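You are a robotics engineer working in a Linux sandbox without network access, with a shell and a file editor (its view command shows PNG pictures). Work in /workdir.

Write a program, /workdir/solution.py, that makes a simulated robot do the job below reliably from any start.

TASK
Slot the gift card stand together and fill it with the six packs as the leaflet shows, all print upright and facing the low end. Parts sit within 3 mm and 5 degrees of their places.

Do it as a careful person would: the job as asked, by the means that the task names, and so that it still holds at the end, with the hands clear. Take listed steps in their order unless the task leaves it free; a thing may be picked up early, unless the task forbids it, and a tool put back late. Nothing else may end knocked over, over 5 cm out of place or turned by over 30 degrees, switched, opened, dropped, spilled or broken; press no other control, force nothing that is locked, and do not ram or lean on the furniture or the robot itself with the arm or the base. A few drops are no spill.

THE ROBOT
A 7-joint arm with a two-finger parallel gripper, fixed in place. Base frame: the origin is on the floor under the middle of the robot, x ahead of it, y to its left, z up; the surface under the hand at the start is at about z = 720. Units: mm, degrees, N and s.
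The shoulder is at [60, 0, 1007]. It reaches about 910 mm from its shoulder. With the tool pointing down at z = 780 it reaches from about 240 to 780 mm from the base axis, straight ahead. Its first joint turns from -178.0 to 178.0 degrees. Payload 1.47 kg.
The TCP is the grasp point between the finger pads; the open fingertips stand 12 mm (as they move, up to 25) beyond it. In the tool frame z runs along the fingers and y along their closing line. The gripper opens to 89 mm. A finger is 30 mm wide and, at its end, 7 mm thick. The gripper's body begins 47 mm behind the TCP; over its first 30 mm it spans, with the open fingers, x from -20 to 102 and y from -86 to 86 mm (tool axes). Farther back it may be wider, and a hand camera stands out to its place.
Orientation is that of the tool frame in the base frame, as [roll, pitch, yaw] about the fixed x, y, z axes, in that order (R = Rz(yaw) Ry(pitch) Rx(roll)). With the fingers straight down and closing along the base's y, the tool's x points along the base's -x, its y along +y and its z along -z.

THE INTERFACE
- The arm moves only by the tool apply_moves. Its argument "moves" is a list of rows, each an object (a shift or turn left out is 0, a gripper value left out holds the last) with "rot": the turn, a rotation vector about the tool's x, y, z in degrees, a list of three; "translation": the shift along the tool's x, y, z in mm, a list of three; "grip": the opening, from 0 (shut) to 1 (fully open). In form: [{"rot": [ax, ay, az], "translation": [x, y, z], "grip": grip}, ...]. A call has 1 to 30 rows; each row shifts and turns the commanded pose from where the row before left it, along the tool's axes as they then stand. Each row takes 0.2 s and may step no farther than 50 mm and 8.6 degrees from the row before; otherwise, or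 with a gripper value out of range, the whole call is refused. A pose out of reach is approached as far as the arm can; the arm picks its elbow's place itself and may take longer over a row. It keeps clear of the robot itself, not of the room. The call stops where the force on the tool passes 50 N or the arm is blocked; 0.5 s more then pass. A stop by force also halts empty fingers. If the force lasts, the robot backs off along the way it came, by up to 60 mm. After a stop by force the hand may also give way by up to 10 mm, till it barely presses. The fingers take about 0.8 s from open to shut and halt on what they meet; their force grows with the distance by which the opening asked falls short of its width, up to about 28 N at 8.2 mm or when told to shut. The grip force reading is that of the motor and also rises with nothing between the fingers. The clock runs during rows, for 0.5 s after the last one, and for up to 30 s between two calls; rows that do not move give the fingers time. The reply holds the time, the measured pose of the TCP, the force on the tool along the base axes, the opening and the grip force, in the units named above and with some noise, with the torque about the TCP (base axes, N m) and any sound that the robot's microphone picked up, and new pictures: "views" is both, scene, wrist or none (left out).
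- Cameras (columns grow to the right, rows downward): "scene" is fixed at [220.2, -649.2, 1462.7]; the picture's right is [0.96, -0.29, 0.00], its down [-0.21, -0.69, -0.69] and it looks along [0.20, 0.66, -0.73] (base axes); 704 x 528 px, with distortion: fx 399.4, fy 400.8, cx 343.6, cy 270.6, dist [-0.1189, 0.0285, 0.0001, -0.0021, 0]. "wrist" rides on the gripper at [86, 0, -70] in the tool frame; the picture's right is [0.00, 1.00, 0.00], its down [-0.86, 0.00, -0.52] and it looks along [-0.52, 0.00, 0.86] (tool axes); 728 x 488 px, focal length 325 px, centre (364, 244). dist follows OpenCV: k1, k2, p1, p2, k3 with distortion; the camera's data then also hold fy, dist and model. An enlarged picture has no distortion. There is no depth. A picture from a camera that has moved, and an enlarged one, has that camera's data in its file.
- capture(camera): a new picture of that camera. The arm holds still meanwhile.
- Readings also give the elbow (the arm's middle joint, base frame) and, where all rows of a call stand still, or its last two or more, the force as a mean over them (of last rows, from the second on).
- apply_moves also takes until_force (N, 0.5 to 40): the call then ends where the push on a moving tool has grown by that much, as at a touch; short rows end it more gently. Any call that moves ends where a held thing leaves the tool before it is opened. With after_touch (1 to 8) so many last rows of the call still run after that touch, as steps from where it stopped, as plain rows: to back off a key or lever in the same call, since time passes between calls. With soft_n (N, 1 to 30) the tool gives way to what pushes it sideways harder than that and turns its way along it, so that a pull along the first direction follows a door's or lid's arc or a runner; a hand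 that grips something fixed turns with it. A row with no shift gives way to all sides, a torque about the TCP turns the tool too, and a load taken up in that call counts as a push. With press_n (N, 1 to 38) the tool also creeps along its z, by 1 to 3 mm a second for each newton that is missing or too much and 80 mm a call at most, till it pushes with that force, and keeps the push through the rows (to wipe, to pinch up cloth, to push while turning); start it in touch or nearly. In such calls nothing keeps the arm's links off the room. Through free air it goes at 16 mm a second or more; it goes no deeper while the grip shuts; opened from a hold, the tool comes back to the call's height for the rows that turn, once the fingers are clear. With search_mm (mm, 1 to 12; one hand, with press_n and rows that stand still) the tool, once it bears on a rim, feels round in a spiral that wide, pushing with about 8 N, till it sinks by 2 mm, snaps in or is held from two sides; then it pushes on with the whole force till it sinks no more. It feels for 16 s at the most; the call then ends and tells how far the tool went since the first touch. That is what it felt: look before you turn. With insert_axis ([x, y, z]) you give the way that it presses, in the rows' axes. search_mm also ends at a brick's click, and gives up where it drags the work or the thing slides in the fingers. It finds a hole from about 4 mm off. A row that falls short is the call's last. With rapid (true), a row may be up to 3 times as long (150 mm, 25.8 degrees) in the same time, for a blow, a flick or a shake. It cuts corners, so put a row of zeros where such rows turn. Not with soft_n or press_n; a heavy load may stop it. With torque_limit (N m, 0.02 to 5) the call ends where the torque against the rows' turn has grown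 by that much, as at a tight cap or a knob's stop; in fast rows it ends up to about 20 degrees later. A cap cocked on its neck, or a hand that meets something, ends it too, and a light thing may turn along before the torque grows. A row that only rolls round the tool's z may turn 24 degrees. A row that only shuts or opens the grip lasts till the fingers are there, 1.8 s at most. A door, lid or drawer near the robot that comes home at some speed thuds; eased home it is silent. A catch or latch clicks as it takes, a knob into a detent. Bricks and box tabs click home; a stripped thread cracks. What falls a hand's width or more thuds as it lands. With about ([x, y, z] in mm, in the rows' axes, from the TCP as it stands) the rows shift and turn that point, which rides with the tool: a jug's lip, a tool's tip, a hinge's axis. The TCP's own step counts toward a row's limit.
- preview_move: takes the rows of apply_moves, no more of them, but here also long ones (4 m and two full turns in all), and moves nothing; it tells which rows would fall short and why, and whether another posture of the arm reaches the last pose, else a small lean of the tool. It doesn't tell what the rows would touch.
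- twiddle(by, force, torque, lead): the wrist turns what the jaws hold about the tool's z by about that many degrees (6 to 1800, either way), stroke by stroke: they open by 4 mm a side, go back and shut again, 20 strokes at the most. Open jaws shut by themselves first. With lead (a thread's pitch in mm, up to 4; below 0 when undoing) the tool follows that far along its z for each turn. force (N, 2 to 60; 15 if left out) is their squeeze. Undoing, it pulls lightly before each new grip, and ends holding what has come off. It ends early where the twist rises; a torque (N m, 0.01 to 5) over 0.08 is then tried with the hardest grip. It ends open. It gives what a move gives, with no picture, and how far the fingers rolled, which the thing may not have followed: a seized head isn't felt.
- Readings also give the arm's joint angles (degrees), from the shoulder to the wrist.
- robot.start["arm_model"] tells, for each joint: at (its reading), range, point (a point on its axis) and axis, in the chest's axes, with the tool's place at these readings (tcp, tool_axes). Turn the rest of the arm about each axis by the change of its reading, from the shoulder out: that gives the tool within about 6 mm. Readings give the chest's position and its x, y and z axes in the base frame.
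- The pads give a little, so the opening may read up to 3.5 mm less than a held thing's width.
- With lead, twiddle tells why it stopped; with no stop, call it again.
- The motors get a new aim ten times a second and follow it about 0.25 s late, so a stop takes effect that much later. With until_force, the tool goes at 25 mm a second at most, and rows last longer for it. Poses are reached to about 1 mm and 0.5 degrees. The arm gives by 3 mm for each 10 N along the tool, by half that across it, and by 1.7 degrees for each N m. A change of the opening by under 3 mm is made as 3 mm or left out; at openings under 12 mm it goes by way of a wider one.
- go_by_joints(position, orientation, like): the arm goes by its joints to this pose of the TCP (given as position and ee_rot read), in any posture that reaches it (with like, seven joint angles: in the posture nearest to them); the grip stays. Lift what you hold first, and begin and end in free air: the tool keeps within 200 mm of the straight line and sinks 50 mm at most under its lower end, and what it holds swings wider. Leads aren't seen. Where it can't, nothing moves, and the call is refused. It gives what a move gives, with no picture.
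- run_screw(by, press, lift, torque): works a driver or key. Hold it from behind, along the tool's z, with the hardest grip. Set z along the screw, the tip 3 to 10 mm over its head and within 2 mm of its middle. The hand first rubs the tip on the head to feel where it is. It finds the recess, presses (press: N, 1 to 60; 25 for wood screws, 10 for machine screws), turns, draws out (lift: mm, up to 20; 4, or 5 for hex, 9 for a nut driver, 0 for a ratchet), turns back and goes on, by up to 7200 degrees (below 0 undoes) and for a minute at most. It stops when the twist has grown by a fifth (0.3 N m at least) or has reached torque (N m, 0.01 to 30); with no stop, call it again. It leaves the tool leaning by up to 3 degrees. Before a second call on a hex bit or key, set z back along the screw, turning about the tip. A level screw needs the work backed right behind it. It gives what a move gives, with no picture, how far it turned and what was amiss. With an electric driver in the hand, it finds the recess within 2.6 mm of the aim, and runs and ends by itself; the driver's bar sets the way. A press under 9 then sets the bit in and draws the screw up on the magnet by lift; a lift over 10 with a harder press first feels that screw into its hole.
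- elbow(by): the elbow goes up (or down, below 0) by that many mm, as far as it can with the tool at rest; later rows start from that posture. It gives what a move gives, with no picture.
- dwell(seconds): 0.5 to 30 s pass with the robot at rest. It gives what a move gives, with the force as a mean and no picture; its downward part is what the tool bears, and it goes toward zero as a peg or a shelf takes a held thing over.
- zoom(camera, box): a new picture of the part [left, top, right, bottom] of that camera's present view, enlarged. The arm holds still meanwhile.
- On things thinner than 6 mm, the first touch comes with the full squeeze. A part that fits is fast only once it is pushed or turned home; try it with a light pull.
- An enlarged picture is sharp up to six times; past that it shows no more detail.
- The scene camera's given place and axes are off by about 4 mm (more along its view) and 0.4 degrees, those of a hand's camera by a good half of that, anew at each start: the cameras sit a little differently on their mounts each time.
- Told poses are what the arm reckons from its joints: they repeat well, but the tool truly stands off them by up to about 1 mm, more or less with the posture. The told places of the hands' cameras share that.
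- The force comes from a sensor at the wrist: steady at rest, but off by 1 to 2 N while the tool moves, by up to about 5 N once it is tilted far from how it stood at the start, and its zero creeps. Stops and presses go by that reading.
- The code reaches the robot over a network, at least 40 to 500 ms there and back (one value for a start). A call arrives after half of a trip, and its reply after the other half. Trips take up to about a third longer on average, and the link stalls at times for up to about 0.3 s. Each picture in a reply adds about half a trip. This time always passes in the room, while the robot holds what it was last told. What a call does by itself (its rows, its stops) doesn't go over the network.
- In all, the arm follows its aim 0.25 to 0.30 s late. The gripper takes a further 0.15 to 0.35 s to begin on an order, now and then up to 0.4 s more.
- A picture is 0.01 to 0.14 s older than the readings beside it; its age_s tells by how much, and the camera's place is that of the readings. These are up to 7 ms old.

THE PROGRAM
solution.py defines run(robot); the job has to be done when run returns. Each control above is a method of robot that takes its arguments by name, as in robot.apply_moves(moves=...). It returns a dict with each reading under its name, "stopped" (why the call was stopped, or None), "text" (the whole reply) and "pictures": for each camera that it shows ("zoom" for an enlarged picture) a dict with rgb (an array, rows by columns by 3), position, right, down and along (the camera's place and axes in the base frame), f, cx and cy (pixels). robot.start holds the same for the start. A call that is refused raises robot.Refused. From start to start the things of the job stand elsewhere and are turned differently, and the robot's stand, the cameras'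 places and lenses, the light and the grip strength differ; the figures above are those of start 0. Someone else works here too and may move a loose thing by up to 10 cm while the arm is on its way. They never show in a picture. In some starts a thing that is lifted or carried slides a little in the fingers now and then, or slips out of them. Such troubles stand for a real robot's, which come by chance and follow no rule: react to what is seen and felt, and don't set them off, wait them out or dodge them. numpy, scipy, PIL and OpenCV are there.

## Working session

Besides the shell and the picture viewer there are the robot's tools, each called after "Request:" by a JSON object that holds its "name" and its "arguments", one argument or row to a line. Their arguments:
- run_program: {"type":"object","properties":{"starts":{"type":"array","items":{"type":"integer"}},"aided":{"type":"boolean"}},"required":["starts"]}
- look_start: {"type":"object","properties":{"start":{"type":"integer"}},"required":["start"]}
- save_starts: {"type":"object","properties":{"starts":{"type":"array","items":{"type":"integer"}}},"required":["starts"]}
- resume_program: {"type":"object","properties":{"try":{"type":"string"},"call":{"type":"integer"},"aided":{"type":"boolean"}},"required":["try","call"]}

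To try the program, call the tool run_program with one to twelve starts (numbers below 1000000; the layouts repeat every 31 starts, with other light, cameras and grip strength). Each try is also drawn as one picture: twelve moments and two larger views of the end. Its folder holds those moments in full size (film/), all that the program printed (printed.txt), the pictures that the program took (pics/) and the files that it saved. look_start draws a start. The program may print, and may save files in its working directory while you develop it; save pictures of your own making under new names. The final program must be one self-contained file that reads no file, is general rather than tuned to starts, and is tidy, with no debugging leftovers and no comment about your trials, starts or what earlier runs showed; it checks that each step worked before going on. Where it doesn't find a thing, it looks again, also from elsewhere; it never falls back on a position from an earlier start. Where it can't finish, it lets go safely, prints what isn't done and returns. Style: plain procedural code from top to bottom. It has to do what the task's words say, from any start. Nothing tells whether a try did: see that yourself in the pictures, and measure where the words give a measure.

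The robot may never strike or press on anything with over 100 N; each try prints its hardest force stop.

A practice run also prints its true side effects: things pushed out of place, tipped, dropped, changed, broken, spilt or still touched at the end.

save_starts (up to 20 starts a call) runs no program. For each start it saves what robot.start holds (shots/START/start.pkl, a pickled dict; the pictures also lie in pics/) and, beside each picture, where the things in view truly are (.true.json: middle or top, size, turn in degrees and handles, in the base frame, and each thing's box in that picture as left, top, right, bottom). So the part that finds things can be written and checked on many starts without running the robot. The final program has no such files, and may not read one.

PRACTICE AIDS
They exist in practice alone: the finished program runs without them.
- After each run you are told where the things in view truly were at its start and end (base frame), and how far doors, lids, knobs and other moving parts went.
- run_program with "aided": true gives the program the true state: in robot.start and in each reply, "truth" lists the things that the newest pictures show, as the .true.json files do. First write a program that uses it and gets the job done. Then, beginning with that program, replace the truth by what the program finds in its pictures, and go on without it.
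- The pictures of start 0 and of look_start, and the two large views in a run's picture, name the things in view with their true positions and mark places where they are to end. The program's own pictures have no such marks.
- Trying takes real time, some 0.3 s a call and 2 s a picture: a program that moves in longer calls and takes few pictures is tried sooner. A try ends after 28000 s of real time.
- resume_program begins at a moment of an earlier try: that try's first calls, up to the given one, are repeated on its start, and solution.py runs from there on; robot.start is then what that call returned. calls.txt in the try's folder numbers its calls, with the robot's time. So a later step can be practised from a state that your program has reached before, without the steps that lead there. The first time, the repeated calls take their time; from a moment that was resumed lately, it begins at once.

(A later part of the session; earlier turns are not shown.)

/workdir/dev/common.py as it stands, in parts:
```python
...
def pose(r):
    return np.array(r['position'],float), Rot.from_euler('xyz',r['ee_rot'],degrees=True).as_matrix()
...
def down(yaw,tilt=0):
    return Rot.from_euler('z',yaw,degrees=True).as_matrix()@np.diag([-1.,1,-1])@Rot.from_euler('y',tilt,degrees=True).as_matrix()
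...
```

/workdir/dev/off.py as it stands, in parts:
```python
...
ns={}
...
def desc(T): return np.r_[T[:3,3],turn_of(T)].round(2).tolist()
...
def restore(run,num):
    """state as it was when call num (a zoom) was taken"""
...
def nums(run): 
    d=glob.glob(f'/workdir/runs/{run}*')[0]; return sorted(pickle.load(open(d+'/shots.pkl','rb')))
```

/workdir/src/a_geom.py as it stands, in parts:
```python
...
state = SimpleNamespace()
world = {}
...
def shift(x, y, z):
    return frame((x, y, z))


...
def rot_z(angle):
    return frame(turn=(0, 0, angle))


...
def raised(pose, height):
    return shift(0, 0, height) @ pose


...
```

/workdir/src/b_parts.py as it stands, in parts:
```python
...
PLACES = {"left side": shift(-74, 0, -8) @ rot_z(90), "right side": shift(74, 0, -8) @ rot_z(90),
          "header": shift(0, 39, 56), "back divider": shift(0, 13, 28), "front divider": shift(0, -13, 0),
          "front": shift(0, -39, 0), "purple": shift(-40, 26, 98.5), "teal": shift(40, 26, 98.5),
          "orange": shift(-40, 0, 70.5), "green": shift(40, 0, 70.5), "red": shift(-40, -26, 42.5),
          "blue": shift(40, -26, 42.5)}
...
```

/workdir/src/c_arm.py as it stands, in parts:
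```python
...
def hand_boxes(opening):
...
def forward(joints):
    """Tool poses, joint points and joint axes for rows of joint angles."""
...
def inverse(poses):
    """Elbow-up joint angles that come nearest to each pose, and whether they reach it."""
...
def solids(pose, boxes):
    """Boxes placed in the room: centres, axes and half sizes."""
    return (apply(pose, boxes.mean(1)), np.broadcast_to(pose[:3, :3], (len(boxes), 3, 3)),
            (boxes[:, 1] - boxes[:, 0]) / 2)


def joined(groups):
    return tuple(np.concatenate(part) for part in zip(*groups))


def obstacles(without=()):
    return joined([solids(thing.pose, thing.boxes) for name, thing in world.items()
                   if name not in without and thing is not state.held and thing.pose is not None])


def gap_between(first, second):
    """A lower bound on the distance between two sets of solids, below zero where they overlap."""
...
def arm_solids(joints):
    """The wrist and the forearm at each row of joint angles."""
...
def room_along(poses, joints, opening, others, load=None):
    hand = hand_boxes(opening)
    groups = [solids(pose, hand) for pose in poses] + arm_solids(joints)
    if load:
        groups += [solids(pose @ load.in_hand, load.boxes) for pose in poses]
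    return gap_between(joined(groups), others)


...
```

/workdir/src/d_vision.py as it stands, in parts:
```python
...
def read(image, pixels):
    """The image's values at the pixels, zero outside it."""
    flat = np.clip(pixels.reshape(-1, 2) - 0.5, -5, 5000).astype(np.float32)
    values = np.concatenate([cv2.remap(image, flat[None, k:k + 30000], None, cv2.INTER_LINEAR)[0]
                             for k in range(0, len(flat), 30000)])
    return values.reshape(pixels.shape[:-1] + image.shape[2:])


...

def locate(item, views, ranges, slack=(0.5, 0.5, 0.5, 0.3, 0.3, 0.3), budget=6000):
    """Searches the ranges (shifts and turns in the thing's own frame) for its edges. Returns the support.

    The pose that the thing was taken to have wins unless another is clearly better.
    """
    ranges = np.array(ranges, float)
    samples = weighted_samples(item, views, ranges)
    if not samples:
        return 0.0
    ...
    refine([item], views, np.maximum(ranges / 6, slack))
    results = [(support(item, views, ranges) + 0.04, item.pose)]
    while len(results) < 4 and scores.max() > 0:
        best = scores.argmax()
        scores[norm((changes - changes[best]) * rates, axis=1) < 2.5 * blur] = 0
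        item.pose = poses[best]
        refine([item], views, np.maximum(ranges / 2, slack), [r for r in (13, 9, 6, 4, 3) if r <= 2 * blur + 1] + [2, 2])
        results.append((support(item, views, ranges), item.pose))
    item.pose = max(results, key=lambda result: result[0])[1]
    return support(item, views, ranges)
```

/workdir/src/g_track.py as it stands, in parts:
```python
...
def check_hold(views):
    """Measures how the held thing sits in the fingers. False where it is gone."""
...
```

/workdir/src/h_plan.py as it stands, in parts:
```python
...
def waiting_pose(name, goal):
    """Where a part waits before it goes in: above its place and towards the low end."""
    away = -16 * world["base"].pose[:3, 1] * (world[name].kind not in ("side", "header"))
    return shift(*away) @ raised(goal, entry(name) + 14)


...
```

```bash
cd /workdir && cat dev/off.py dev/q.py dev/plan.py; cat dev/build.py; nproc; free -g; sed -n 1,200p runs/014_start0/log.txt | cut -c1-170
```

```text
import sys,glob,json,pickle,time,numpy as np,cv2,os
sys.path.insert(0,'/workdir/dev')
import util
ns={}
for f in sorted(glob.glob('/workdir/src/[a-w]_*.py')): exec(compile(open(f).read(),f,'exec'),ns)
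ns['trace']=lambda *a:print(*a); ns['off']=lambda n,r:desc(inv(r)@world[n].pose)
exec('import pickle'+open('/workdir/src/z_trace.py').read().split('_count = [0]')[0].split('import pickle')[1].replace('def trace','def _trace'),ns)
globals().update({k:v for k,v in ns.items() if not k.startswith('__')})
def init(n=0):
    st=pickle.load(open(f'/workdir/shots/{n}/start.pkl','rb'))
    state.arm=st['arm_model']; state.held=None; state.opening=89; state.mount=np.eye(4); state.grey=np.zeros(3)
    state.chest=shift(*st['chest position']); state.shoulder=apply(state.chest,state.arm['point'][0]); world.clear(); return st
def loadview(f,opening=89):
    c=util.load(f); told=np.eye(4); told[:3]=np.c_[c['right'],c['down'],c['along'],c['position']]
    v=make_view(c,told@inv(CAMERA),opening); v.rgb=c['rgb']; v.name=os.path.basename(f); return v
def draw(v,items=None,k=1.0):
    im=cv2.resize(np.ascontiguousarray(v.rgb[:,:,::-1]),None,fx=k,fy=k,interpolation=cv2.INTER_CUBIC)
    for it in items or [t for t in world.values() if t.pose is not None and len(t.edges)]:
        P,N=edge_samples(v,it)
        if len(P):
            for x,y in project(v,apply(inv(eye(v))@it.pose,P))*k: cv2.circle(im,(int(x),int(y)),1 if k>=1.5 else 0,(0,255,255) if it.kind!='pack' else (255,255,255),-1)
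    return im
def show(ims,cols=2,out='/workdir/dev/a.png',rot=True):
    h=max(i.shape[0] for i in ims);w=max(i.shape[1] for i in ims)
    M=np.zeros(((len(ims)+cols-1)//cols*h,cols*w,3),np.uint8)
    for k,i in enumerate(ims): M[k//cols*h:k//cols*h+i.shape[0],k%cols*w:k%cols*w+i.shape[1]]=i[::-1,::-1] if rot else i
    cv2.imwrite(out,M)
def desc(T): return np.r_[T[:3,3],turn_of(T)].round(2).tolist()
def ortho(v,pose,xr,yr,s):
    X,Y=np.meshgrid(np.arange(xr[0],xr[1],1/s),np.arange(yr[1],yr[0],-1/s))
    return read(np.ascontiguousarray(v.rgb[:,:,::-1]),project(v,apply(inv(eye(v))@pose,np.dstack([X,Y,0*X]))))
_cache={}
def restore(run,num):
    """state as it was when call num (a zoom) was taken"""
    d=glob.glob(f'/workdir/runs/{run}*')[0]
    if d not in _cache: _cache[d]=(pickle.load(open(d+'/shots.pkl','rb')),sorted(glob.glob(d+'/pics/*zoom.png')))
    shots,fs=_cache[d]; keys=sorted(shots); sh=shots[num]; f=fs[keys.index(num)]
    if not hasattr(state,'arm'): init(int(d.split('start')[1])%31)
    import copy
    world.clear(); world.update({k:SimpleNamespace(**copy.deepcopy(v)) for k,v in sh['world'].items()})
    state.mount=sh['mount'].copy(); state.tool=sh['tool']; state.grey=sh['grey']; state.held=world[sh['held'][0]] if sh['held'] else None
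    state.reading={'grip_width':sh['width'],'t':0}; state.opening=sh['width']
    c=util.load(f); v=make_view(c,sh['tool'],max(0,sh['width'])); v.rgb=c['rgb']; v.truth=sh['truth']; v.name=os.path.basename(f); return v
def nums(run): 
    d=glob.glob(f'/workdir/runs/{run}*')[0]; return sorted(pickle.load(open(d+'/shots.pkl','rb')))
from off import *
ns['trace']=lambda *a:None
import re
def groups(run):
    L=open(glob.glob(f'../runs/{run}*')[0]+'/log.txt').read().split('\n'); N=nums(run); out=[]; first=None
    for l in L:
        m=re.match(r'\s*[\d.]+ #(\d+)\s+(\w+)',l)
        if not m: continue
        n=int(m[1])
        if m[2]=='gripped': first=None
        if m[2]=='hold':
            first=first or (n-2 if n-2 in N and n-1 in N else n)
            if n-1 in N and n-2 in N: out.append((first,(n-2,n-1,n)))
    return out
for run in ('013','014_start0','014_start10','014_start7'):
  for first,g in groups(run):
    restore(run,first); ref=state.held.in_hand.copy(); o=''
    if state.held.kind=='pack': continue
    for gam in (1,2.2):
        V=[restore(run,n) for n in g]; it=state.held; it.in_hand=ref; it.pose=p0=state.tool@ref
        for v in V: v.image=cv2.GaussianBlur(255*(v.rgb.astype(np.float32)/255)**gam,(0,0),0.8)+8/gam**2
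        check_hold(V); d=desc(shift(*-it.pivot)@inv(p0)@it.pose@shift(*it.pivot)); o+=f" | {d[0]:5.1f} {d[2]:5.1f} {d[4]:5.1f}"
    print(run[-7:],g[2],it.kind[:6].ljust(6),o)
V=[restore('014_start10',n) for n in (170,171,172)]; it=state.held; ims=[draw(v,[it],2.0)[:,578:878] for v in V]; check_hold(V)
show(ims+[draw(v,[it],2.0)[:,578:878] for v in V],6,rot=False)
from off import *
import sys
def layout(s,flip=0):
    init(s); th={}
    for c in ('scene','wrist'):
        for t in json.load(open(f'/workdir/shots/{s}/pics/000_{c}.true.json'))['things']: th[(t['name'],tuple(t['centre']))]=t
    T=list(th.values())
    hd=[t for t in T if t['name'].startswith('tall')][0]; yaw=[t for t in T if t['name']=='stepped side panel'][0]['yaw']
    B=shift(*hd['centre'][:2],729)@rot_z(yaw)@shift(-360,40,0)
    world['table']=block('room',box(2000,2000,(620,720)),np.eye(4))
    world['board']=kit_board(); world['board'].pose=B
    world['base']=stand_base(); world['base'].pose=B@shift(0,0,16)
    world['behind']=block('room',box(700,(330,700),(0,270)),B)
    for name,u in RACK.items():
        item=world[name]=(side_panel() if "side" in name else cross_panel("header", 152, 40) if name == "header" else cross_panel("front", 36, 12) if name == "front" else cross_panel("divider", 64, 40))
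        item.pose=B@shift(u,-40,0)@rot_z(90 if item.kind=='side' else -90)
    lf=[t for t in T if 'leaflet' in t['name']]
    if lf:
        world['leaflet']=leaflet(); world['leaflet'].pose=shift(*lf[0]['centre'][:2],725)@rot_z(lf[0]['yaw'] if abs(wrap(lf[0]['yaw']-yaw))<30 else yaw)@shift(0,-75,0)
    P=[t for t in T if t['name'].startswith('gift')]
    for name,t in zip(PACKS,P):
        rest=np.eye(4) if t['tilt']<45 else rot_x(90 if flip&2 else -90)
        world[name]=block('pack',box(29,9,42.5),shift(*t['centre'])@rot_z(t['yaw']+180*(flip&1))@rest)
    return [n for n in PACKS if n in world],P
if __name__=='__main__':
  def carry(name,plan,put):
    world[name].pose=plan[1]; L=inv(world['board'].pose)@plan[1]; out[-1]+=f"({name[0]}{'R' if L[2,2]>0.5 else 'L'}{'' if np.allclose(plan[0].pose,plan[0].taking) else '~'})"
  ns['carry']=carry; ns['trace']=lambda *a:None
  for s in map(int,sys.argv[2:]):
    t0=time.time(); packs,P=layout(s,int(sys.argv[1])); out=['pre']
    for name in packs*3:
        if not usable_holds(world[name].pose,built(PACKS)) and not make_way(name): out[-1]+='FAIL'
    for name in list(PANELS)+packs:
        item=world[name]; out.append(name[0]+name.split()[-1][0]+':' if name in PANELS else f"| {name[0]}{'' if item.pose[2,2]>0.5 else '_'}:")
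        for k in range(6):
            o=obstacles([name]); p=plan_fit(name,item.pose,o,o)
            if p:
                out[-1]+=f"F{np.degrees(np.arccos(-p[0].pose[2,2])):.0f}{'b' if p[0].pose[0,2]>0.01 and item.kind!='pack' else ''}{'t' if (inv(world['base'].pose@PLACES[name])@p[1])[0,0]<0 else ''}"; item.pose=p[1]; break
            if not make_way(name): break
        if not p: out[-1]+='FAIL'; item.pose=world['base'].pose@PLACES[name]
        item.placed=True
    print(s,f'{time.time()-t0:.0f}s',' '.join(out),flush=True)
import sys
# build.py out part1 part2 ...
out=sys.argv[1]
open(out,'w').write(''.join(open(f).read() for f in sys.argv[2:]).rstrip()+'\n')
2
               total        used        free      shared  buff/cache   available
Mem:               3           0           3           0           0           3
Swap:              0           0           0
   7.8 #5 board 0.61
   7.8 #5 base [np.float64(0.53), np.float64(0.69)]
  36.9 #17 mount [-3.6 -0.8 -6.4] [0.33 0.57 0.05] 5 0.80
  64.1 #30 left side 0.51 [129.1, -39.4, -0.0] [-0.0, -0.0, 89.8]
  64.1 #30 right side 0.49 [175.2, -39.7, -0.0] [-0.2, -0.2, 89.9]
  64.1 #30 front 0.62 [221.3, -39.7, -0.0] [0.3, -0.3, -90.0]
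  64.1 #30 front divider 0.66 [267.4, -40.0, -0.0] [0.3, -0.3, -89.9]
  64.1 #30 back divider 0.63 [313.2, -40.3, -0.0] [0.1, -0.1, -89.9]
  64.1 #30 header 0.69 [359.8, -40.0, 0.0] [0.3, -0.3, -89.8]
  64.1 #30 leaflet 0.65 [-297 251 -3] [-0 -0.1 -0.8]
  64.1 #30 purple 0.77
  64.1 #30 teal 0.84
  64.1 #30 orange 0.67
  64.1 #30 green 0.68
  64.1 #30 red 0.80
  64.1 #30 blue 0.74
  64.1 #30 print purple [nan nan nan nan] 0 False
  64.1 #30 purple [-192.5, -119.2, 43.0] [-0.1, 0.6, 170.6]
  64.1 #30 print teal [0 0 nan nan] 2 False
  64.1 #30 teal [-174.6, 35.9, 42.2] [-0.0, -0.3, 171.7]
  64.1 #30 print orange [0 0 nan nan] 2 False
  64.1 #30 orange [-332.9, -99.6, 43.1] [-0.7, -1.9, -26.0]
  64.1 #30 print green [nan nan 1 0.23] 2 True
  64.1 #30 green [-14.3, 193.8, 3.1] [-91.4, 33.1, -35.3]
  64.1 #30 print red [nan nan 0 0] 0 False
  64.1 #30 red [-145.9, 150.5, 41.1] [-0.2, 0.1, -128.3]
  64.1 #30 print blue [1 0.2 nan nan] 0 True
  64.1 #30 blue [-213.9, 114.9, 42.9] [0.8, -0.1, -41.5]
  64.1 #30 PART left side w4 z[0.0, 0.0, -1.0] cam[-1.0, 0.0, -0.0] plumb0
  94.4 #34   standoff 0.82 [-0.7, 0.0, 0.0] [-0.0, 0.0, 0.3]
 101.9 #37   gripped 4.00 26.20
 108.0 #40   hold 0.72 [0.7, 0.0, -0.3] [-0.2, 0.3, 0.2]
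 108.0 #40   base 0.79 [0.1, 0.2, 0.3] [-0.0, -0.0, 0.1]
 110.2 #44   hold 0.70 [-0.7, 0.0, 1.4] [0.0, -0.5, 0.1]
 110.2 #44   base 0.80 [0.0, 0.1, 0.1] [-0.0, -0.0, 0.0]
 114.8 #46   hover e[-0.1, -0.4, 0.4] r[0.1, 0.1, 0.2] F[-0.0, -0.0, -0.1] T[-0.01, 0.0, 0.01] w4.0 
 116.9 #47   down e[0.3, 0.6, 0.7] r[0.1, 0.1, -0.3] F[-0.2, -0.5, 0.5] T[0.06, -0.04, -0.0] w4.0 
 116.9 #48   hold 0.68 [0.2, -0.1, -0.5] [0.0, 0.0, -0.0]
 116.9 #48   above 0.17
 119.1 #49   released F[-0.1, -0.1, 0.1] T[0.01, 0.01, -0.01] w14.1 
 125.2 #52   base 0.79 [-0.1, -0.8, -0.5] [0.0, -0.0, 0.1]
 125.2 #52   placed left side 0.59 [0.3, -0.3, -0.0] [-0.0, -0.1, -0.1]
 125.2 #52 PART right side w4 z[0.0, 0.0, -1.0] cam[-1.0, 0.0, -0.0] plumb0
 130.2 #55   standoff 0.83 [-0.6, 0.1, -0.1] [0.2, 0.0, 0.2]
 137.8 #58   gripped 4.00 25.80
 143.0 #61   hold 0.69 [0.0, -0.2, 0.3] [0.2, 0.1, 0.4]
 143.0 #61   base 0.83 [0.2, 0.1, 0.3] [-0.0, 0.0, -0.1]
 145.7 #65   hold 0.70 [-0.3, 0.3, 0.1] [-0.1, -0.2, -0.2]
 145.7 #65   base 0.83 [-0.1, 0.0, 0.0] [-0.0, 0.0, 0.0]
 150.2 #67   hover e[-0.1, 0.2, 0.3] r[0.1, 0.1, 0.1] F[-0.0, -0.0, -0.3] T[-0.01, 0.0, -0.01] w4.0 
       #68 apply_moves: stopped in row 6: the force on the tool changed by as much as was asked; the commanded pose now lies on the row's line, as far along as the tool g
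 152.1 #68   down e[0.8, -0.2, 7.5] r[0.1, 0.1, 0.1] F[-0.1, -0.1, -0.4] T[0.01, 0.04, -0.02] w4.0 STOP
 152.1 #69   hold 0.71 [0.6, -0.3, -0.0] [0.3, 0.3, 0.0]
 152.1 #69   above 7.75
 155.1 #73   hold 0.70 [-0.6, 0.4, 0.2] [-0.2, -0.3, -0.1]
 155.1 #73   base 0.82 [0.1, 0.0, -0.1] [-0.0, 0.0, -0.0]
 159.9 #75   hover e[-0.5, -0.0, -0.2] r[0.0, -0.3, -0.4] F[-0.1, -0.1, -0.1] T[-0.0, -0.01, 0.0] w4.0 
 162.1 #76   down e[0.2, -0.6, 0.6] r[0.1, 0.2, 0.1] F[-0.4, 0.0, 0.9] T[0.01, -0.01, -0.0] w4.0 
 162.1 #77   hold 0.72 [0.5, -0.1, -0.2] [-0.0, 0.1, 0.1]
 162.1 #77   above 0.38
 164.3 #78   released F[-0.1, -0.0, 0.1] T[0.01, -0.01, -0.0] w14.1 
 169.7 #81   base 0.81 [0.1, -0.1, -0.3] [0.0, -0.0, 0.1]
 169.7 #81   placed left side 0.60 [0.3, -0.2, -0.0] [-0.1, -0.0, -0.1]
 169.7 #81   placed right side 0.64 [-0.2, -0.0, -0.2] [-0.2, -0.0, 0.0]
 169.7 #81 PART header w4 z[-0.26, 0.0, -0.97] cam[1.0, 0.0, -0.3] plumb15
 177.0 #85   standoff 0.82 [0.7, -0.6, -0.1] [-0.1, 0.0, -0.1]
 184.5 #88   gripped 4.00 25.00
 192.2 #91   hold 0.75 [1.7, 0.2, 2.1] [0.1, 0.6, 0.2]
 192.2 #91   base 0.79 [0.1, 0.8, -0.0] [-0.0, -0.0, -0.1]
 194.1 #95   hold 0.75 [-0.1, -0.2, -0.3] [-0.0, 0.0, 0.0]
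 194.1 #95   base 0.79 [0.1, -0.2, 0.0] [0.0, 0.0, 0.0]
 198.6 #97   hover e[-0.1, 0.2, 0.8] r[-0.2, -0.2, -0.2] F[0.3, -0.1, -0.9] T[0.0, 0.02, -0.0] w4.0 
 206.4 #99   down e[1.8, 0.5, 2.4] r[0.0, 0.5, 0.3] F[1.4, -0.4, 2.9] T[-0.09, 0.24, 0.03] w4.0 
 206.4 #100   hold 0.79 [1.3, 0.0, 1.5] [-0.0, -0.8, 0.1]
 206.4 #100   above 4.12
 209.0 #101   released F[-0.0, 0.0, -0.3] T[-0.02, 0.02, 0.0] w14.1 
 215.4 #104   base 0.80 [-0.1, -0.1, -0.2] [0.0, -0.0, 0.1]
 215.4 #104   placed header 0.83 [-0.5, 0.4, 0.4] [-0.1, -0.1, 0.3]
 215.4 #104 PART back divider w4 z[-0.88, 0.0, -0.47] cam[-0.5, 0.0, 0.9] plumb62
 225.6 #108   standoff 0.89 [1.4, -0.4, -0.1] [-0.0, 0.0, -0.3]
 233.1 #111   gripped 4.00 26.00
 235.7 #112   NO ROUTE
 235.7 #112   NO ROUTE
 235.7 #112   NO ROUTE
 241.6 #116   hold 0.81 [3.0, -0.2, 5.4] [0.7, -1.3, -0.0]
       #117 apply_moves: stopped in row 5: the force on the tool changed by as much as was asked; the commanded pose now lies on the row's line, as far along as the tool 
       #118 apply_moves: stopped in row 4: the force on the tool changed by as much as was asked; the commanded pose now lies on the row's line, as far along as the tool 
 246.6 #118   set down e[0.9, 0.1, 19.3] r[0.3, 0.1, 0.2] F[1.3, 3.4, 1.9] T[-0.3, 0.06, 0.12] w4.0 STOP
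 248.1 #119   released F[1.1, 2.7, 0.9] T[-0.29, 0.07, 0.13] w14.1 
 251.1 #120 PART back divider w4 z[-0.88, 0.0, -0.47] cam[-0.5, 0.0, 0.9] plumb62
 253.9 #123   standoff 0.73 [-0.6, -0.2, -0.0] [0.7, -0.0, -0.1]
 261.1 #126   gripped 0.00 22.80
 261.1 #126   PICK FAILED e[0.4, -0.2, 0.2] r[-0.0, -0.2, 0.2] F[1.3, 2.6, 0.8] T[-0.3, 0.09, 0.17] w0.0 
 262.7 #127   released F[1.3, 2.6, 0.7] T[-0.31, 0.1, 0.17] w14.1 
 315.1 #149   refind back divider 0.59 [4.5, -2.0, 9.9] [3.3, 123.5, -128.3]
 315.1 #149 PART back divider None
 321.8 #152   base 0.80 [0.0, -0.2, 0.1] [0.0, 0.0, -0.0]
 321.8 #152   placed left side 0.64 [-0.5, -0.1, 0.3] [0.0, 0.0, 0.1]
 321.8 #152   placed right side 0.59 [0.0, -0.3, 0.5] [0.0, 0.1, 0.1]
 321.8 #152   placed header 0.85 [0.5, 0.3, 0.7] [-0.1, -0.0, 0.2]
```

```bash
cd /workdir/dev && cat > q2.py <<'E'
from off import *
np.set_printoptions(precision=1,suppress=True,linewidth=160)
for run,num,name in (('014_start0',114,'back divider'),):
    restore(run,num); state.opening=4
    item=state.held
    state.tool=raised(item.taken_from,35)@inv(item.in_hand)
    j=inverse(state.tool)[0][0]; state.reading['joint angles']=j; print('from',j)
    goal=world['base'].pose@PLACES[name]@rot_z(180)
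    w=waiting_pose(name,goal)
    for h in (0,50,100):
        g=raised(w,h)@inv(item.in_hand); print(h,inverse(g))
    g=raised(w,0)@inv(item.in_hand)
    others,ends=obstacles(),(state.tool,g)
    heights=np.arange(0,420,30)+min(p[2,3] for p in ends)
    (up,r1),(down,r2)=(inverse([raised(p,max(0,h-p[2,3])) for h in heights]) for p in ends)
    for k in range(len(heights)):
        print(heights[k].round(),up[k],r1[k],down[k],r2[k], round(room_along(forward(up[k])[0],up[k:k+1],4,others,item),1), round(room_along(forward(down[k])[0],down[k:k+1],4,others,item),1))
    for level in (6,9,13):
        J=np.linspace(up[level],down[level],15); P=forward(J)[0]
        print(level,[round(room_along([p],[j],4,others,item)) for p,j in zip(P,J)])
    print([ (n,round(gap_between(joined([solids(g,hand_boxes(4))]+arm_solids(down[:1])+[solids(g@item.in_hand,item.boxes)]),solids(t.pose,t.boxes)),1)) for n,t in world.items() if t is not item])
    print([ (n,round(gap_between(joined([solids(state.tool,hand_boxes(4))]+arm_solids(up[:1])+[solids(state.tool@item.in_hand,item.boxes)]),solids(t.pose,t.boxes)),1)) for n,t in world.items() if t is not item])
E
python3 q2.py
```

```text
from [ -75.8   31.5    0.   114.3   84.5   59.3 -140.7]
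0 (array([[ 17.2,  14.9,   0. , 122.9, -59.2,  80. , 139.3]]), array([ True]))
50 (array([[ 17.7,   9.5,   0. , 121.6, -58.1,  83.8, 133.7]]), array([ True]))
100 (array([[ 18.3,   5.1,   0. , 119.1, -57.3,  87.8, 128.1]]), array([ True]))
822.0 [ -75.8   31.5    0.   114.3   84.5   59.3 -140.7] True [ 17.2  14.9   0.  122.9 -59.2  80.  139.3] True 22.9 19.7
852.0 [ -75.8   27.5    0.   115.3   82.7   59.7 -137.2] True [ 17.2  14.9   0.  122.9 -59.2  80.  139.3] True 40.0 19.7
882.0 [ -75.9   23.7    0.   115.9   80.8   60.2 -133.5] True [ 17.2  14.9   0.  122.9 -59.2  80.  139.3] True 40.0 19.7
912.0 [ -76.    20.1    0.   116.1   78.8   60.9 -129.7] True [ 17.2  14.5   0.  122.9 -59.1  80.2 138.9] True 40.0 19.7
942.0 [ -76.2   16.9    0.   115.8   76.9   61.7 -125.9] True [ 17.6  11.2   0.  122.2 -58.4  82.5 135.5] True 40.0 20.2
972.0 [ -76.4   13.9    0.   115.1   74.9   62.7 -121.9] True [ 17.9   8.2   0.  121.1 -57.8  84.8 132.2] True 40.0 23.2
1002.0 [ -76.5   11.3    0.   114.    73.    63.9 -118. ] True [ 18.2   5.7   0.  119.5 -57.4  87.3 128.8] True 40.0 31.3
1032.0 [ -76.8    9.1    0.   112.5   71.2   65.3 -114. ] True [ 18.6   3.5   0.  117.5 -57.1  89.8 125.5] True 40.0 38.2
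1062.0 [ -77.     7.2    0.   110.5   69.5   66.7 -110.1] True [ 18.9   1.7   0.  115.1 -57.   92.3 122.1] True 40.0 40.0
1092.0 [ -77.2    5.7    0.   108.1   67.9   68.4 -106.2] True [ 19.3   0.4   0.  112.2 -57.1  94.9 118.8] True 40.0 40.0
1122.0 [ -77.5    4.6    0.   105.2   66.5   70.2 -102.4] True [ 19.6  -0.6   0.  108.9 -57.3  97.4 115.4] True 40.0 40.0
1152.0 [-77.8   3.9   0.  101.8  65.2  72.1 -98.6] True [ 20.   -1.1   0.  105.2 -57.7 100.  111.9] True 40.0 40.0
1182.0 [-78.1   3.6   0.   98.   64.   74.1 -94.9] True [ 20.3  -1.2   0.  101.1 -58.4 102.5 108.4] True 40.0 40.0
1212.0 [-78.4   3.7   0.   93.7  63.   76.2 -91.1] True [ 20.7  -0.8   0.   96.4 -59.2 105.1 104.8] True 40.0 40.0
6 [40, 40, 40, -17, -29, -21, -17, -23, -21, -16, 12, 24, 24, 20, 31]
9 [40, 40, 40, 4, -20, -19, -1, 15, 22, 40, 40, 40, 40, 40, 40]
13 [40, 40, 40, 40, 4, -10, -5, 22, 40, 40, 40, 40, 40, 40, 40]
[('table', 40.0), ('base', np.float64(38.0)), ('board', 40.0), ('behind', 40.0), ('left side', np.float64(22.0)), ('right side', np.float64(22.2)), ('front', 40.0), ('front divider', 40.0), ('header', np.float64(19.7)), ('leaflet', 40.0), ('purple', 40.0), ('teal', 40.0), ('orange', 40.0), ('green', 40.0), ('red', 40.0), ('blue', 40.0)]
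[('table', 40.0), ('base', 40.0), ('board', np.float64(22.9)), ('behind', 40.0), ('left side', 40.0), ('right side', 40.0), ('front', 40.0), ('front divider', np.float64(26.5)), ('header', 40.0), ('leaflet', 40.0), ('purple', 40.0), ('teal', 40.0), ('orange', 40.0), ('green', 40.0), ('red', 40.0), ('blue', 40.0)]
```

```bash
cd /workdir/dev && cat > q.py <<'E'
from off import *
ns['trace']=lambda *a:None
import re
src=open('/workdir/src/d_vision.py').read()
s=src[src.index('def locate'):].replace("    item.pose = max(results","    state.results=results\n    item.pose = max(results")
exec(s,ns)
def groups(run):
    L=open(glob.glob(f'../runs/{run}*')[0]+'/log.txt').read().split('\n'); N=nums(run); out=[]; first=None
    for l in L:
        m=re.match(r'\s*[\d.]+ #(\d+)\s+(\w+)',l)
        if not m: continue
        n=int(m[1])
        if m[2]=='gripped': first=None
        if m[2]=='hold':
            first=first or (n-2 if n-2 in N and n-1 in N else n)
            out.append((first,(n-2,n-1,n) if n-1 in N and n-2 in N else (n,)))
    return out
if __name__=='__main__':
 for run in sys.argv[1:]:
  for first,g in groups(run):
    restore(run,first); ref=state.held.in_hand.copy(); o=''
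    if state.held.kind=='pack': continue
    V=[restore(run,n) for n in g]; it=state.held; it.in_hand=ref; it.pose=p0=state.tool@ref
    check_hold(V)
    for sc,p in state.results[:3]:
        d=desc(shift(*-it.pivot)@inv(p0)@p@shift(*it.pivot)); o+=f" | {sc:.2f} {d[0]:5.1f} {d[2]:5.1f} {d[4]:5.1f}"
    print(run[-7:],g[-1],len(g),it.kind[:6].ljust(6),o)
E
python3 q.py 013 014_start0 014_start10 014_start7
```

```text
013 44 1 side    | 0.80   0.7  -0.0   0.6 | 0.77   0.6   0.2   0.5 | 0.76   0.6   0.1   0.6
013 48 3 side    | 0.73   0.4  -0.1   0.4 | 0.74  -0.1   1.0   0.1 | 0.74  -0.1   1.0   0.1
013 52 1 side    | 0.77   0.9  -0.3   0.5 | 0.76   0.4   1.0   0.1 | 0.76   0.3   1.0   0.1
013 69 1 side    | 0.74   0.4   0.2  -0.0 | 0.70   0.5   0.2  -0.0 | 0.70   0.5   0.1   0.0
013 73 3 side    | 0.76   0.8   0.1   0.3 | 0.73   0.9   0.1   0.5 | 0.73   0.9   0.1   0.5
013 77 1 side    | 0.56   0.4   0.0   0.3 | 0.73   1.1   0.5   3.2 | 0.73   1.1   0.5   3.2
013 81 3 side    | 0.47   0.4  -0.2   0.3 | 0.72   0.8   0.5   3.0 | 0.72   0.8   0.5   2.9
013 85 1 side    | 0.58   0.2   0.2   0.3 | 0.72   0.6   1.0   3.0 | 0.72   0.6   1.1   2.9
013 103 1 header  | 0.59   0.4   0.2   0.1 | 0.76  -1.7   0.2  -0.0 | 0.64   0.8  -3.4   1.8
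013 107 3 header  | 0.62   1.1   0.7   0.8 | 0.77  -0.5   1.8   0.5 | 0.77  -0.5   1.7   0.4
013 111 1 header  | 0.83   0.8   1.3  -0.4 | 0.80  -1.5   0.4   0.0 | 0.79   0.7   1.8  -0.6
013 129 1 divide  | 0.58   0.1   0.3   0.6 | 0.79  -0.2  -1.2  -1.4 | 0.79  -0.4  -1.6  -1.3
013 133 3 divide  | 0.64   0.2   0.6   1.1 | 0.89   1.0   1.4  -2.1 | 0.88  -0.2  -1.1  -1.5
013 138 1 divide  | 0.56   0.0   0.8   1.6 | 0.84  -0.1  -0.5  -1.5 | 0.73   1.9   3.7  -2.5
013 142 3 divide  | 0.63   0.4   0.5   0.8 | 0.87   0.1  -0.7  -1.5 | 0.87   0.1  -1.0  -1.4
013 147 1 divide  | 0.70   0.1   0.7   0.9 | 0.86  -0.0  -0.3  -1.5 | 0.86  -0.1  -0.6  -1.4
013 166 1 divide  | 0.79   0.1  -0.2   0.0 | 0.76  -0.1  -0.8   0.2 | 0.76  -0.3  -1.4   0.3
013 170 3 divide  | 0.90   0.1   0.8  -0.1 | 0.78   2.2   5.3  -1.2 | 0.85   0.2   1.2  -0.2
013 175 1 divide  | 0.91   0.1  -0.0  -0.0 | 0.74   1.5   2.8  -0.7 | 0.87  -0.2  -0.9   0.2
013 193 1 front   | 0.63  -0.2   0.2   0.2 | 0.86  -1.0  -2.7  -2.9 | 0.86  -0.9  -2.2  -3.0
013 198 3 front   | 0.78  -0.4  -0.1   0.0 | 0.86  -0.8  -2.0  -3.2 | 0.83  -0.3  -1.1  -3.4
013 202 1 front   | 0.58  -0.4   0.2   0.8 | 0.76   1.1   1.8  -4.0 | 0.87  -0.5  -1.5  -3.2
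_start0 40 1 side    | 0.75   0.5   0.1   0.2 | 0.71   0.5   0.0   0.2 | 0.72   0.7  -0.2   0.3
_start0 44 3 side    | 0.73   0.3   0.3   0.1 | 0.70  -0.2   1.3  -0.3 | 0.70  -0.1   1.2  -0.3
_start0 48 1 side    | 0.73   0.1   0.7  -0.3 | 0.69   0.3   0.2  -0.0 | 0.68   1.9  -2.8   1.5
_start0 61 1 side    | 0.73  -0.0   0.3   0.1 | 0.69   0.0   0.3   0.1 | 0.67   0.4  -0.5   0.4
_start0 65 3 side    | 0.74  -0.3   0.4  -0.1 | 0.70  -0.3   0.5  -0.2 | 0.70  -0.3   0.5  -0.1
_start0 69 1 side    | 0.75   0.0   0.9   0.0 | 0.71  -0.2   1.2  -0.2 | 0.71   0.4   0.1   0.3
_start0 73 3 side    | 0.74  -0.3   0.6  -0.1 | 0.70  -0.4   0.7  -0.1 | 0.70  -0.3   0.6  -0.1
_start0 77 1 side    | 0.77   0.2   0.3  -0.1 | 0.73   0.2   0.4  -0.1 | 0.72  -0.0   0.6  -0.2
_start0 91 1 header  | 0.78   0.6   1.1   0.3 | 0.71   0.6   2.4   0.0 | 0.74   1.4   1.8   0.5
_start0 95 3 header  | 0.72   0.4   0.7   0.2 | 0.70   0.5   1.9   0.1 | 0.72   1.4   1.7   0.5
_start0 100 1 header  | 0.79   1.6   0.8  -0.4 | 0.75   3.5   2.7  -0.3 | 0.77   1.4   2.6  -0.0
_start0 116 3 divide  | 0.81   0.5   0.2  -0.0 | 0.75   3.6   6.8  -1.7 | 0.75   3.0   5.3  -1.3
start10 39 1 side    | 0.74   0.3   0.2  -0.0 | 0.70   0.2   0.4  -0.1 | 0.71   0.4   0.1   0.1
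start10 43 3 side    | 0.68  -0.3   0.6  -0.3 | 0.64  -0.3   0.7  -0.4 | 0.64  -0.3   0.7  -0.4
start10 47 1 side    | 0.78  -0.6   0.1  -0.2 | 0.74  -0.5   0.0  -0.2 | 0.74  -0.5  -0.0  -0.1
start10 60 1 side    | 0.76  -0.5   0.2  -0.3 | 0.73  -0.2  -0.4  -0.0 | 0.71  -0.7   0.5  -0.5
start10 64 3 side    | 0.66   0.0  -0.1  -0.1 | 0.63   0.1  -0.1  -0.0 | 0.63   0.1  -0.1  -0.0
start10 68 1 side    | 0.71  -0.6   0.4  -0.2 | 0.67  -0.8   0.6  -0.4 | 0.68  -0.2  -0.4   0.2
start10 72 3 side    | 0.66   0.2  -0.0  -0.2 | 0.63   0.2  -0.0  -0.2 | 0.62   0.4  -0.6  -0.0
start10 76 1 side    | 0.71  -0.3   0.6  -0.3 | 0.67  -0.5   0.8  -0.5 | 0.68   0.1  -0.1   0.1
start10 80 3 side    | 0.66  -0.2  -0.3  -0.1 | 0.63  -0.1  -0.4  -0.0 | 0.63  -0.1  -0.4   0.0
start10 84 1 side    | 0.71  -0.5   0.3  -0.4 | 0.67  -0.1  -0.4  -0.1 | 0.67  -0.1  -0.4  -0.0
start10 88 3 side    | 0.67  -0.5   0.2  -0.2 | 0.63  -0.5   0.2  -0.2 | 0.63  -0.5   0.2  -0.2
start10 92 1 side    | 0.70  -0.4   0.5  -0.3 | 0.66  -0.5   0.5  -0.4 | 0.69   0.2  -0.5   0.3
start10 96 3 side    | 0.67  -0.4   0.3  -0.2 | 0.63  -0.4   0.3  -0.2 | 0.62   0.1  -0.4   0.3
start10 100 1 side    | 0.72  -0.3   0.3  -0.1 | 0.68  -0.3   0.3  -0.2 | 0.68  -0.3   0.3  -0.1
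start10 105 3 side    | 0.66  -0.6   0.5  -0.2 | 0.63  -0.8   0.8  -0.4 | 0.58   0.8  -2.2   1.1
start10 118 1 side    | 0.75  -0.1  -0.1  -0.2 | 0.71  -0.1  -0.1  -0.2 | 0.70  -0.5   0.5  -0.6
start10 122 3 side    | 0.67   0.1   0.3  -0.3 | 0.63  -0.0   0.5  -0.4 | 0.62   0.6  -0.1   0.3
start10 126 1 side    | 0.74   0.1   0.1  -0.1 | 0.70   0.1   0.1  -0.1 | 0.70   0.1   0.1  -0.1
start10 130 3 side    | 0.67   0.0   0.0  -0.4 | 0.63   0.1  -0.1  -0.3 | 0.64   0.6  -0.6   0.2
start10 134 1 side    | 0.75   0.1   0.0  -0.3 | 0.71   0.1   0.0  -0.3 | 0.71   0.1   0.1  -0.3
start10 147 1 header  | 0.85  -0.1   0.2   0.2 | 0.80  -0.3  -0.3  -0.0 | 0.78  -0.8   0.3  -0.1
start10 151 3 header  | 0.85  -0.4   0.8   0.2 | 0.81  -0.4   0.8   0.1 | 0.81  -0.4   0.9   0.2
start10 156 1 header  | 0.86  -0.2   0.8   0.2 | 0.80  -0.6   1.2  -0.1 | 0.82  -0.3   0.7   0.2
start10 172 3 divide  | 0.82   0.3   0.2  -0.1 | 0.74   4.5   9.6  -2.5 | 0.73   2.4   5.8   0.9
start10 187 3 divide  | 0.58   0.3   0.9   0.3 | 0.70   5.8  10.8  -4.3 | 0.71   5.4  11.5  -4.5
_start7 39 1 side    | 0.78   0.2   0.1   0.2 | 0.72  -0.2   0.9  -0.2 | 0.74   0.2   0.1   0.2
_start7 43 3 side    | 0.74  -0.0   0.2   0.1 | 0.70  -0.0   0.2   0.1 | 0.70   0.0   0.2   0.1
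_start7 47 1 side    | 0.74   0.3   0.3   0.2 | 0.71   0.2   0.6   0.2 | 0.69   1.6  -1.9   1.4
_start7 61 1 side    | 0.76   0.3  -0.1   0.1 | 0.72   0.4  -0.2   0.1 | 0.72   0.2   0.1  -0.0
_start7 65 3 side    | 0.73   0.3   0.3   0.2 | 0.69   0.4   0.4   0.4 | 0.69   0.4   0.3   0.4
_start7 69 1 side    | 0.77   0.6  -0.3   0.3 | 0.71   0.2   0.3  -0.0 | 0.72   0.7  -0.5   0.5
_start7 73 3 side    | 0.72   0.2  -0.1   0.2 | 0.68   0.2  -0.1   0.2 | 0.68   0.2  -0.1   0.2
_start7 77 1 side    | 0.78   0.5  -0.3   0.2 | 0.74   0.6  -0.4   0.3 | 0.74   0.6  -0.3   0.3
_start7 90 1 header  | 0.70   0.4   0.5  -0.1 | 0.74  -0.1   2.1   0.1 | 0.61  -5.6   7.3  -3.6
_start7 94 3 header  | 0.54   8.4   4.2  -1.4 | 0.54   3.4  -3.0  -5.0 | 0.45   0.4  10.0  -8.1
_start7 99 1 header  | 0.82  -0.4   0.4  -0.1 | 0.80  -1.0   1.0  -0.4 | 0.71  -0.4   2.0  -0.9
_start7 114 1 divide  | 0.88  -0.7  -0.1  -0.1 | 0.84  -0.8  -0.4  -0.0 | 0.84  -0.9  -0.9   0.1
_start7 118 3 divide  | 0.90  -0.6  -0.5  -0.3 | 0.89  -0.8  -1.2  -0.1 | 0.89  -0.9  -1.4  -0.1
_start7 123 1 divide  | 0.91  -0.4  -0.1  -0.2 | 0.88  -0.6  -0.5  -0.1 | 0.88  -0.7  -0.7  -0.1
_start7 136 1 divide  | 0.88  -0.4  -0.2  -0.1 | 0.84  -0.5  -0.2  -0.1 | 0.84  -0.7  -0.8   0.1
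_start7 140 3 divide  | 0.91  -0.7  -0.0  -0.0 | 0.87  -0.7  -0.1   0.0 | 0.74   2.0   4.4  -2.7
_start7 145 1 divide  | 0.88  -0.6  -0.2  -0.1 | 0.88  -0.8  -1.0   0.1 | 0.88  -0.7  -0.6  -0.0
_start7 160 1 front   | 0.80  -0.2   0.1  -0.2 | 0.87  -1.4  -2.8   0.6 | 0.70  -4.5  -2.2  -0.1
_start7 164 3 front   | 0.80   0.0  -0.0  -0.2 | 0.90  -1.1  -2.4   0.4 | 0.85  -1.0  -0.5  -0.2
_start7 168 1 front   | 0.74   0.2  -0.0  -0.3 | 0.71  -0.4  -1.0   0.9 | 0.80  -1.3  -3.4   0.6
```

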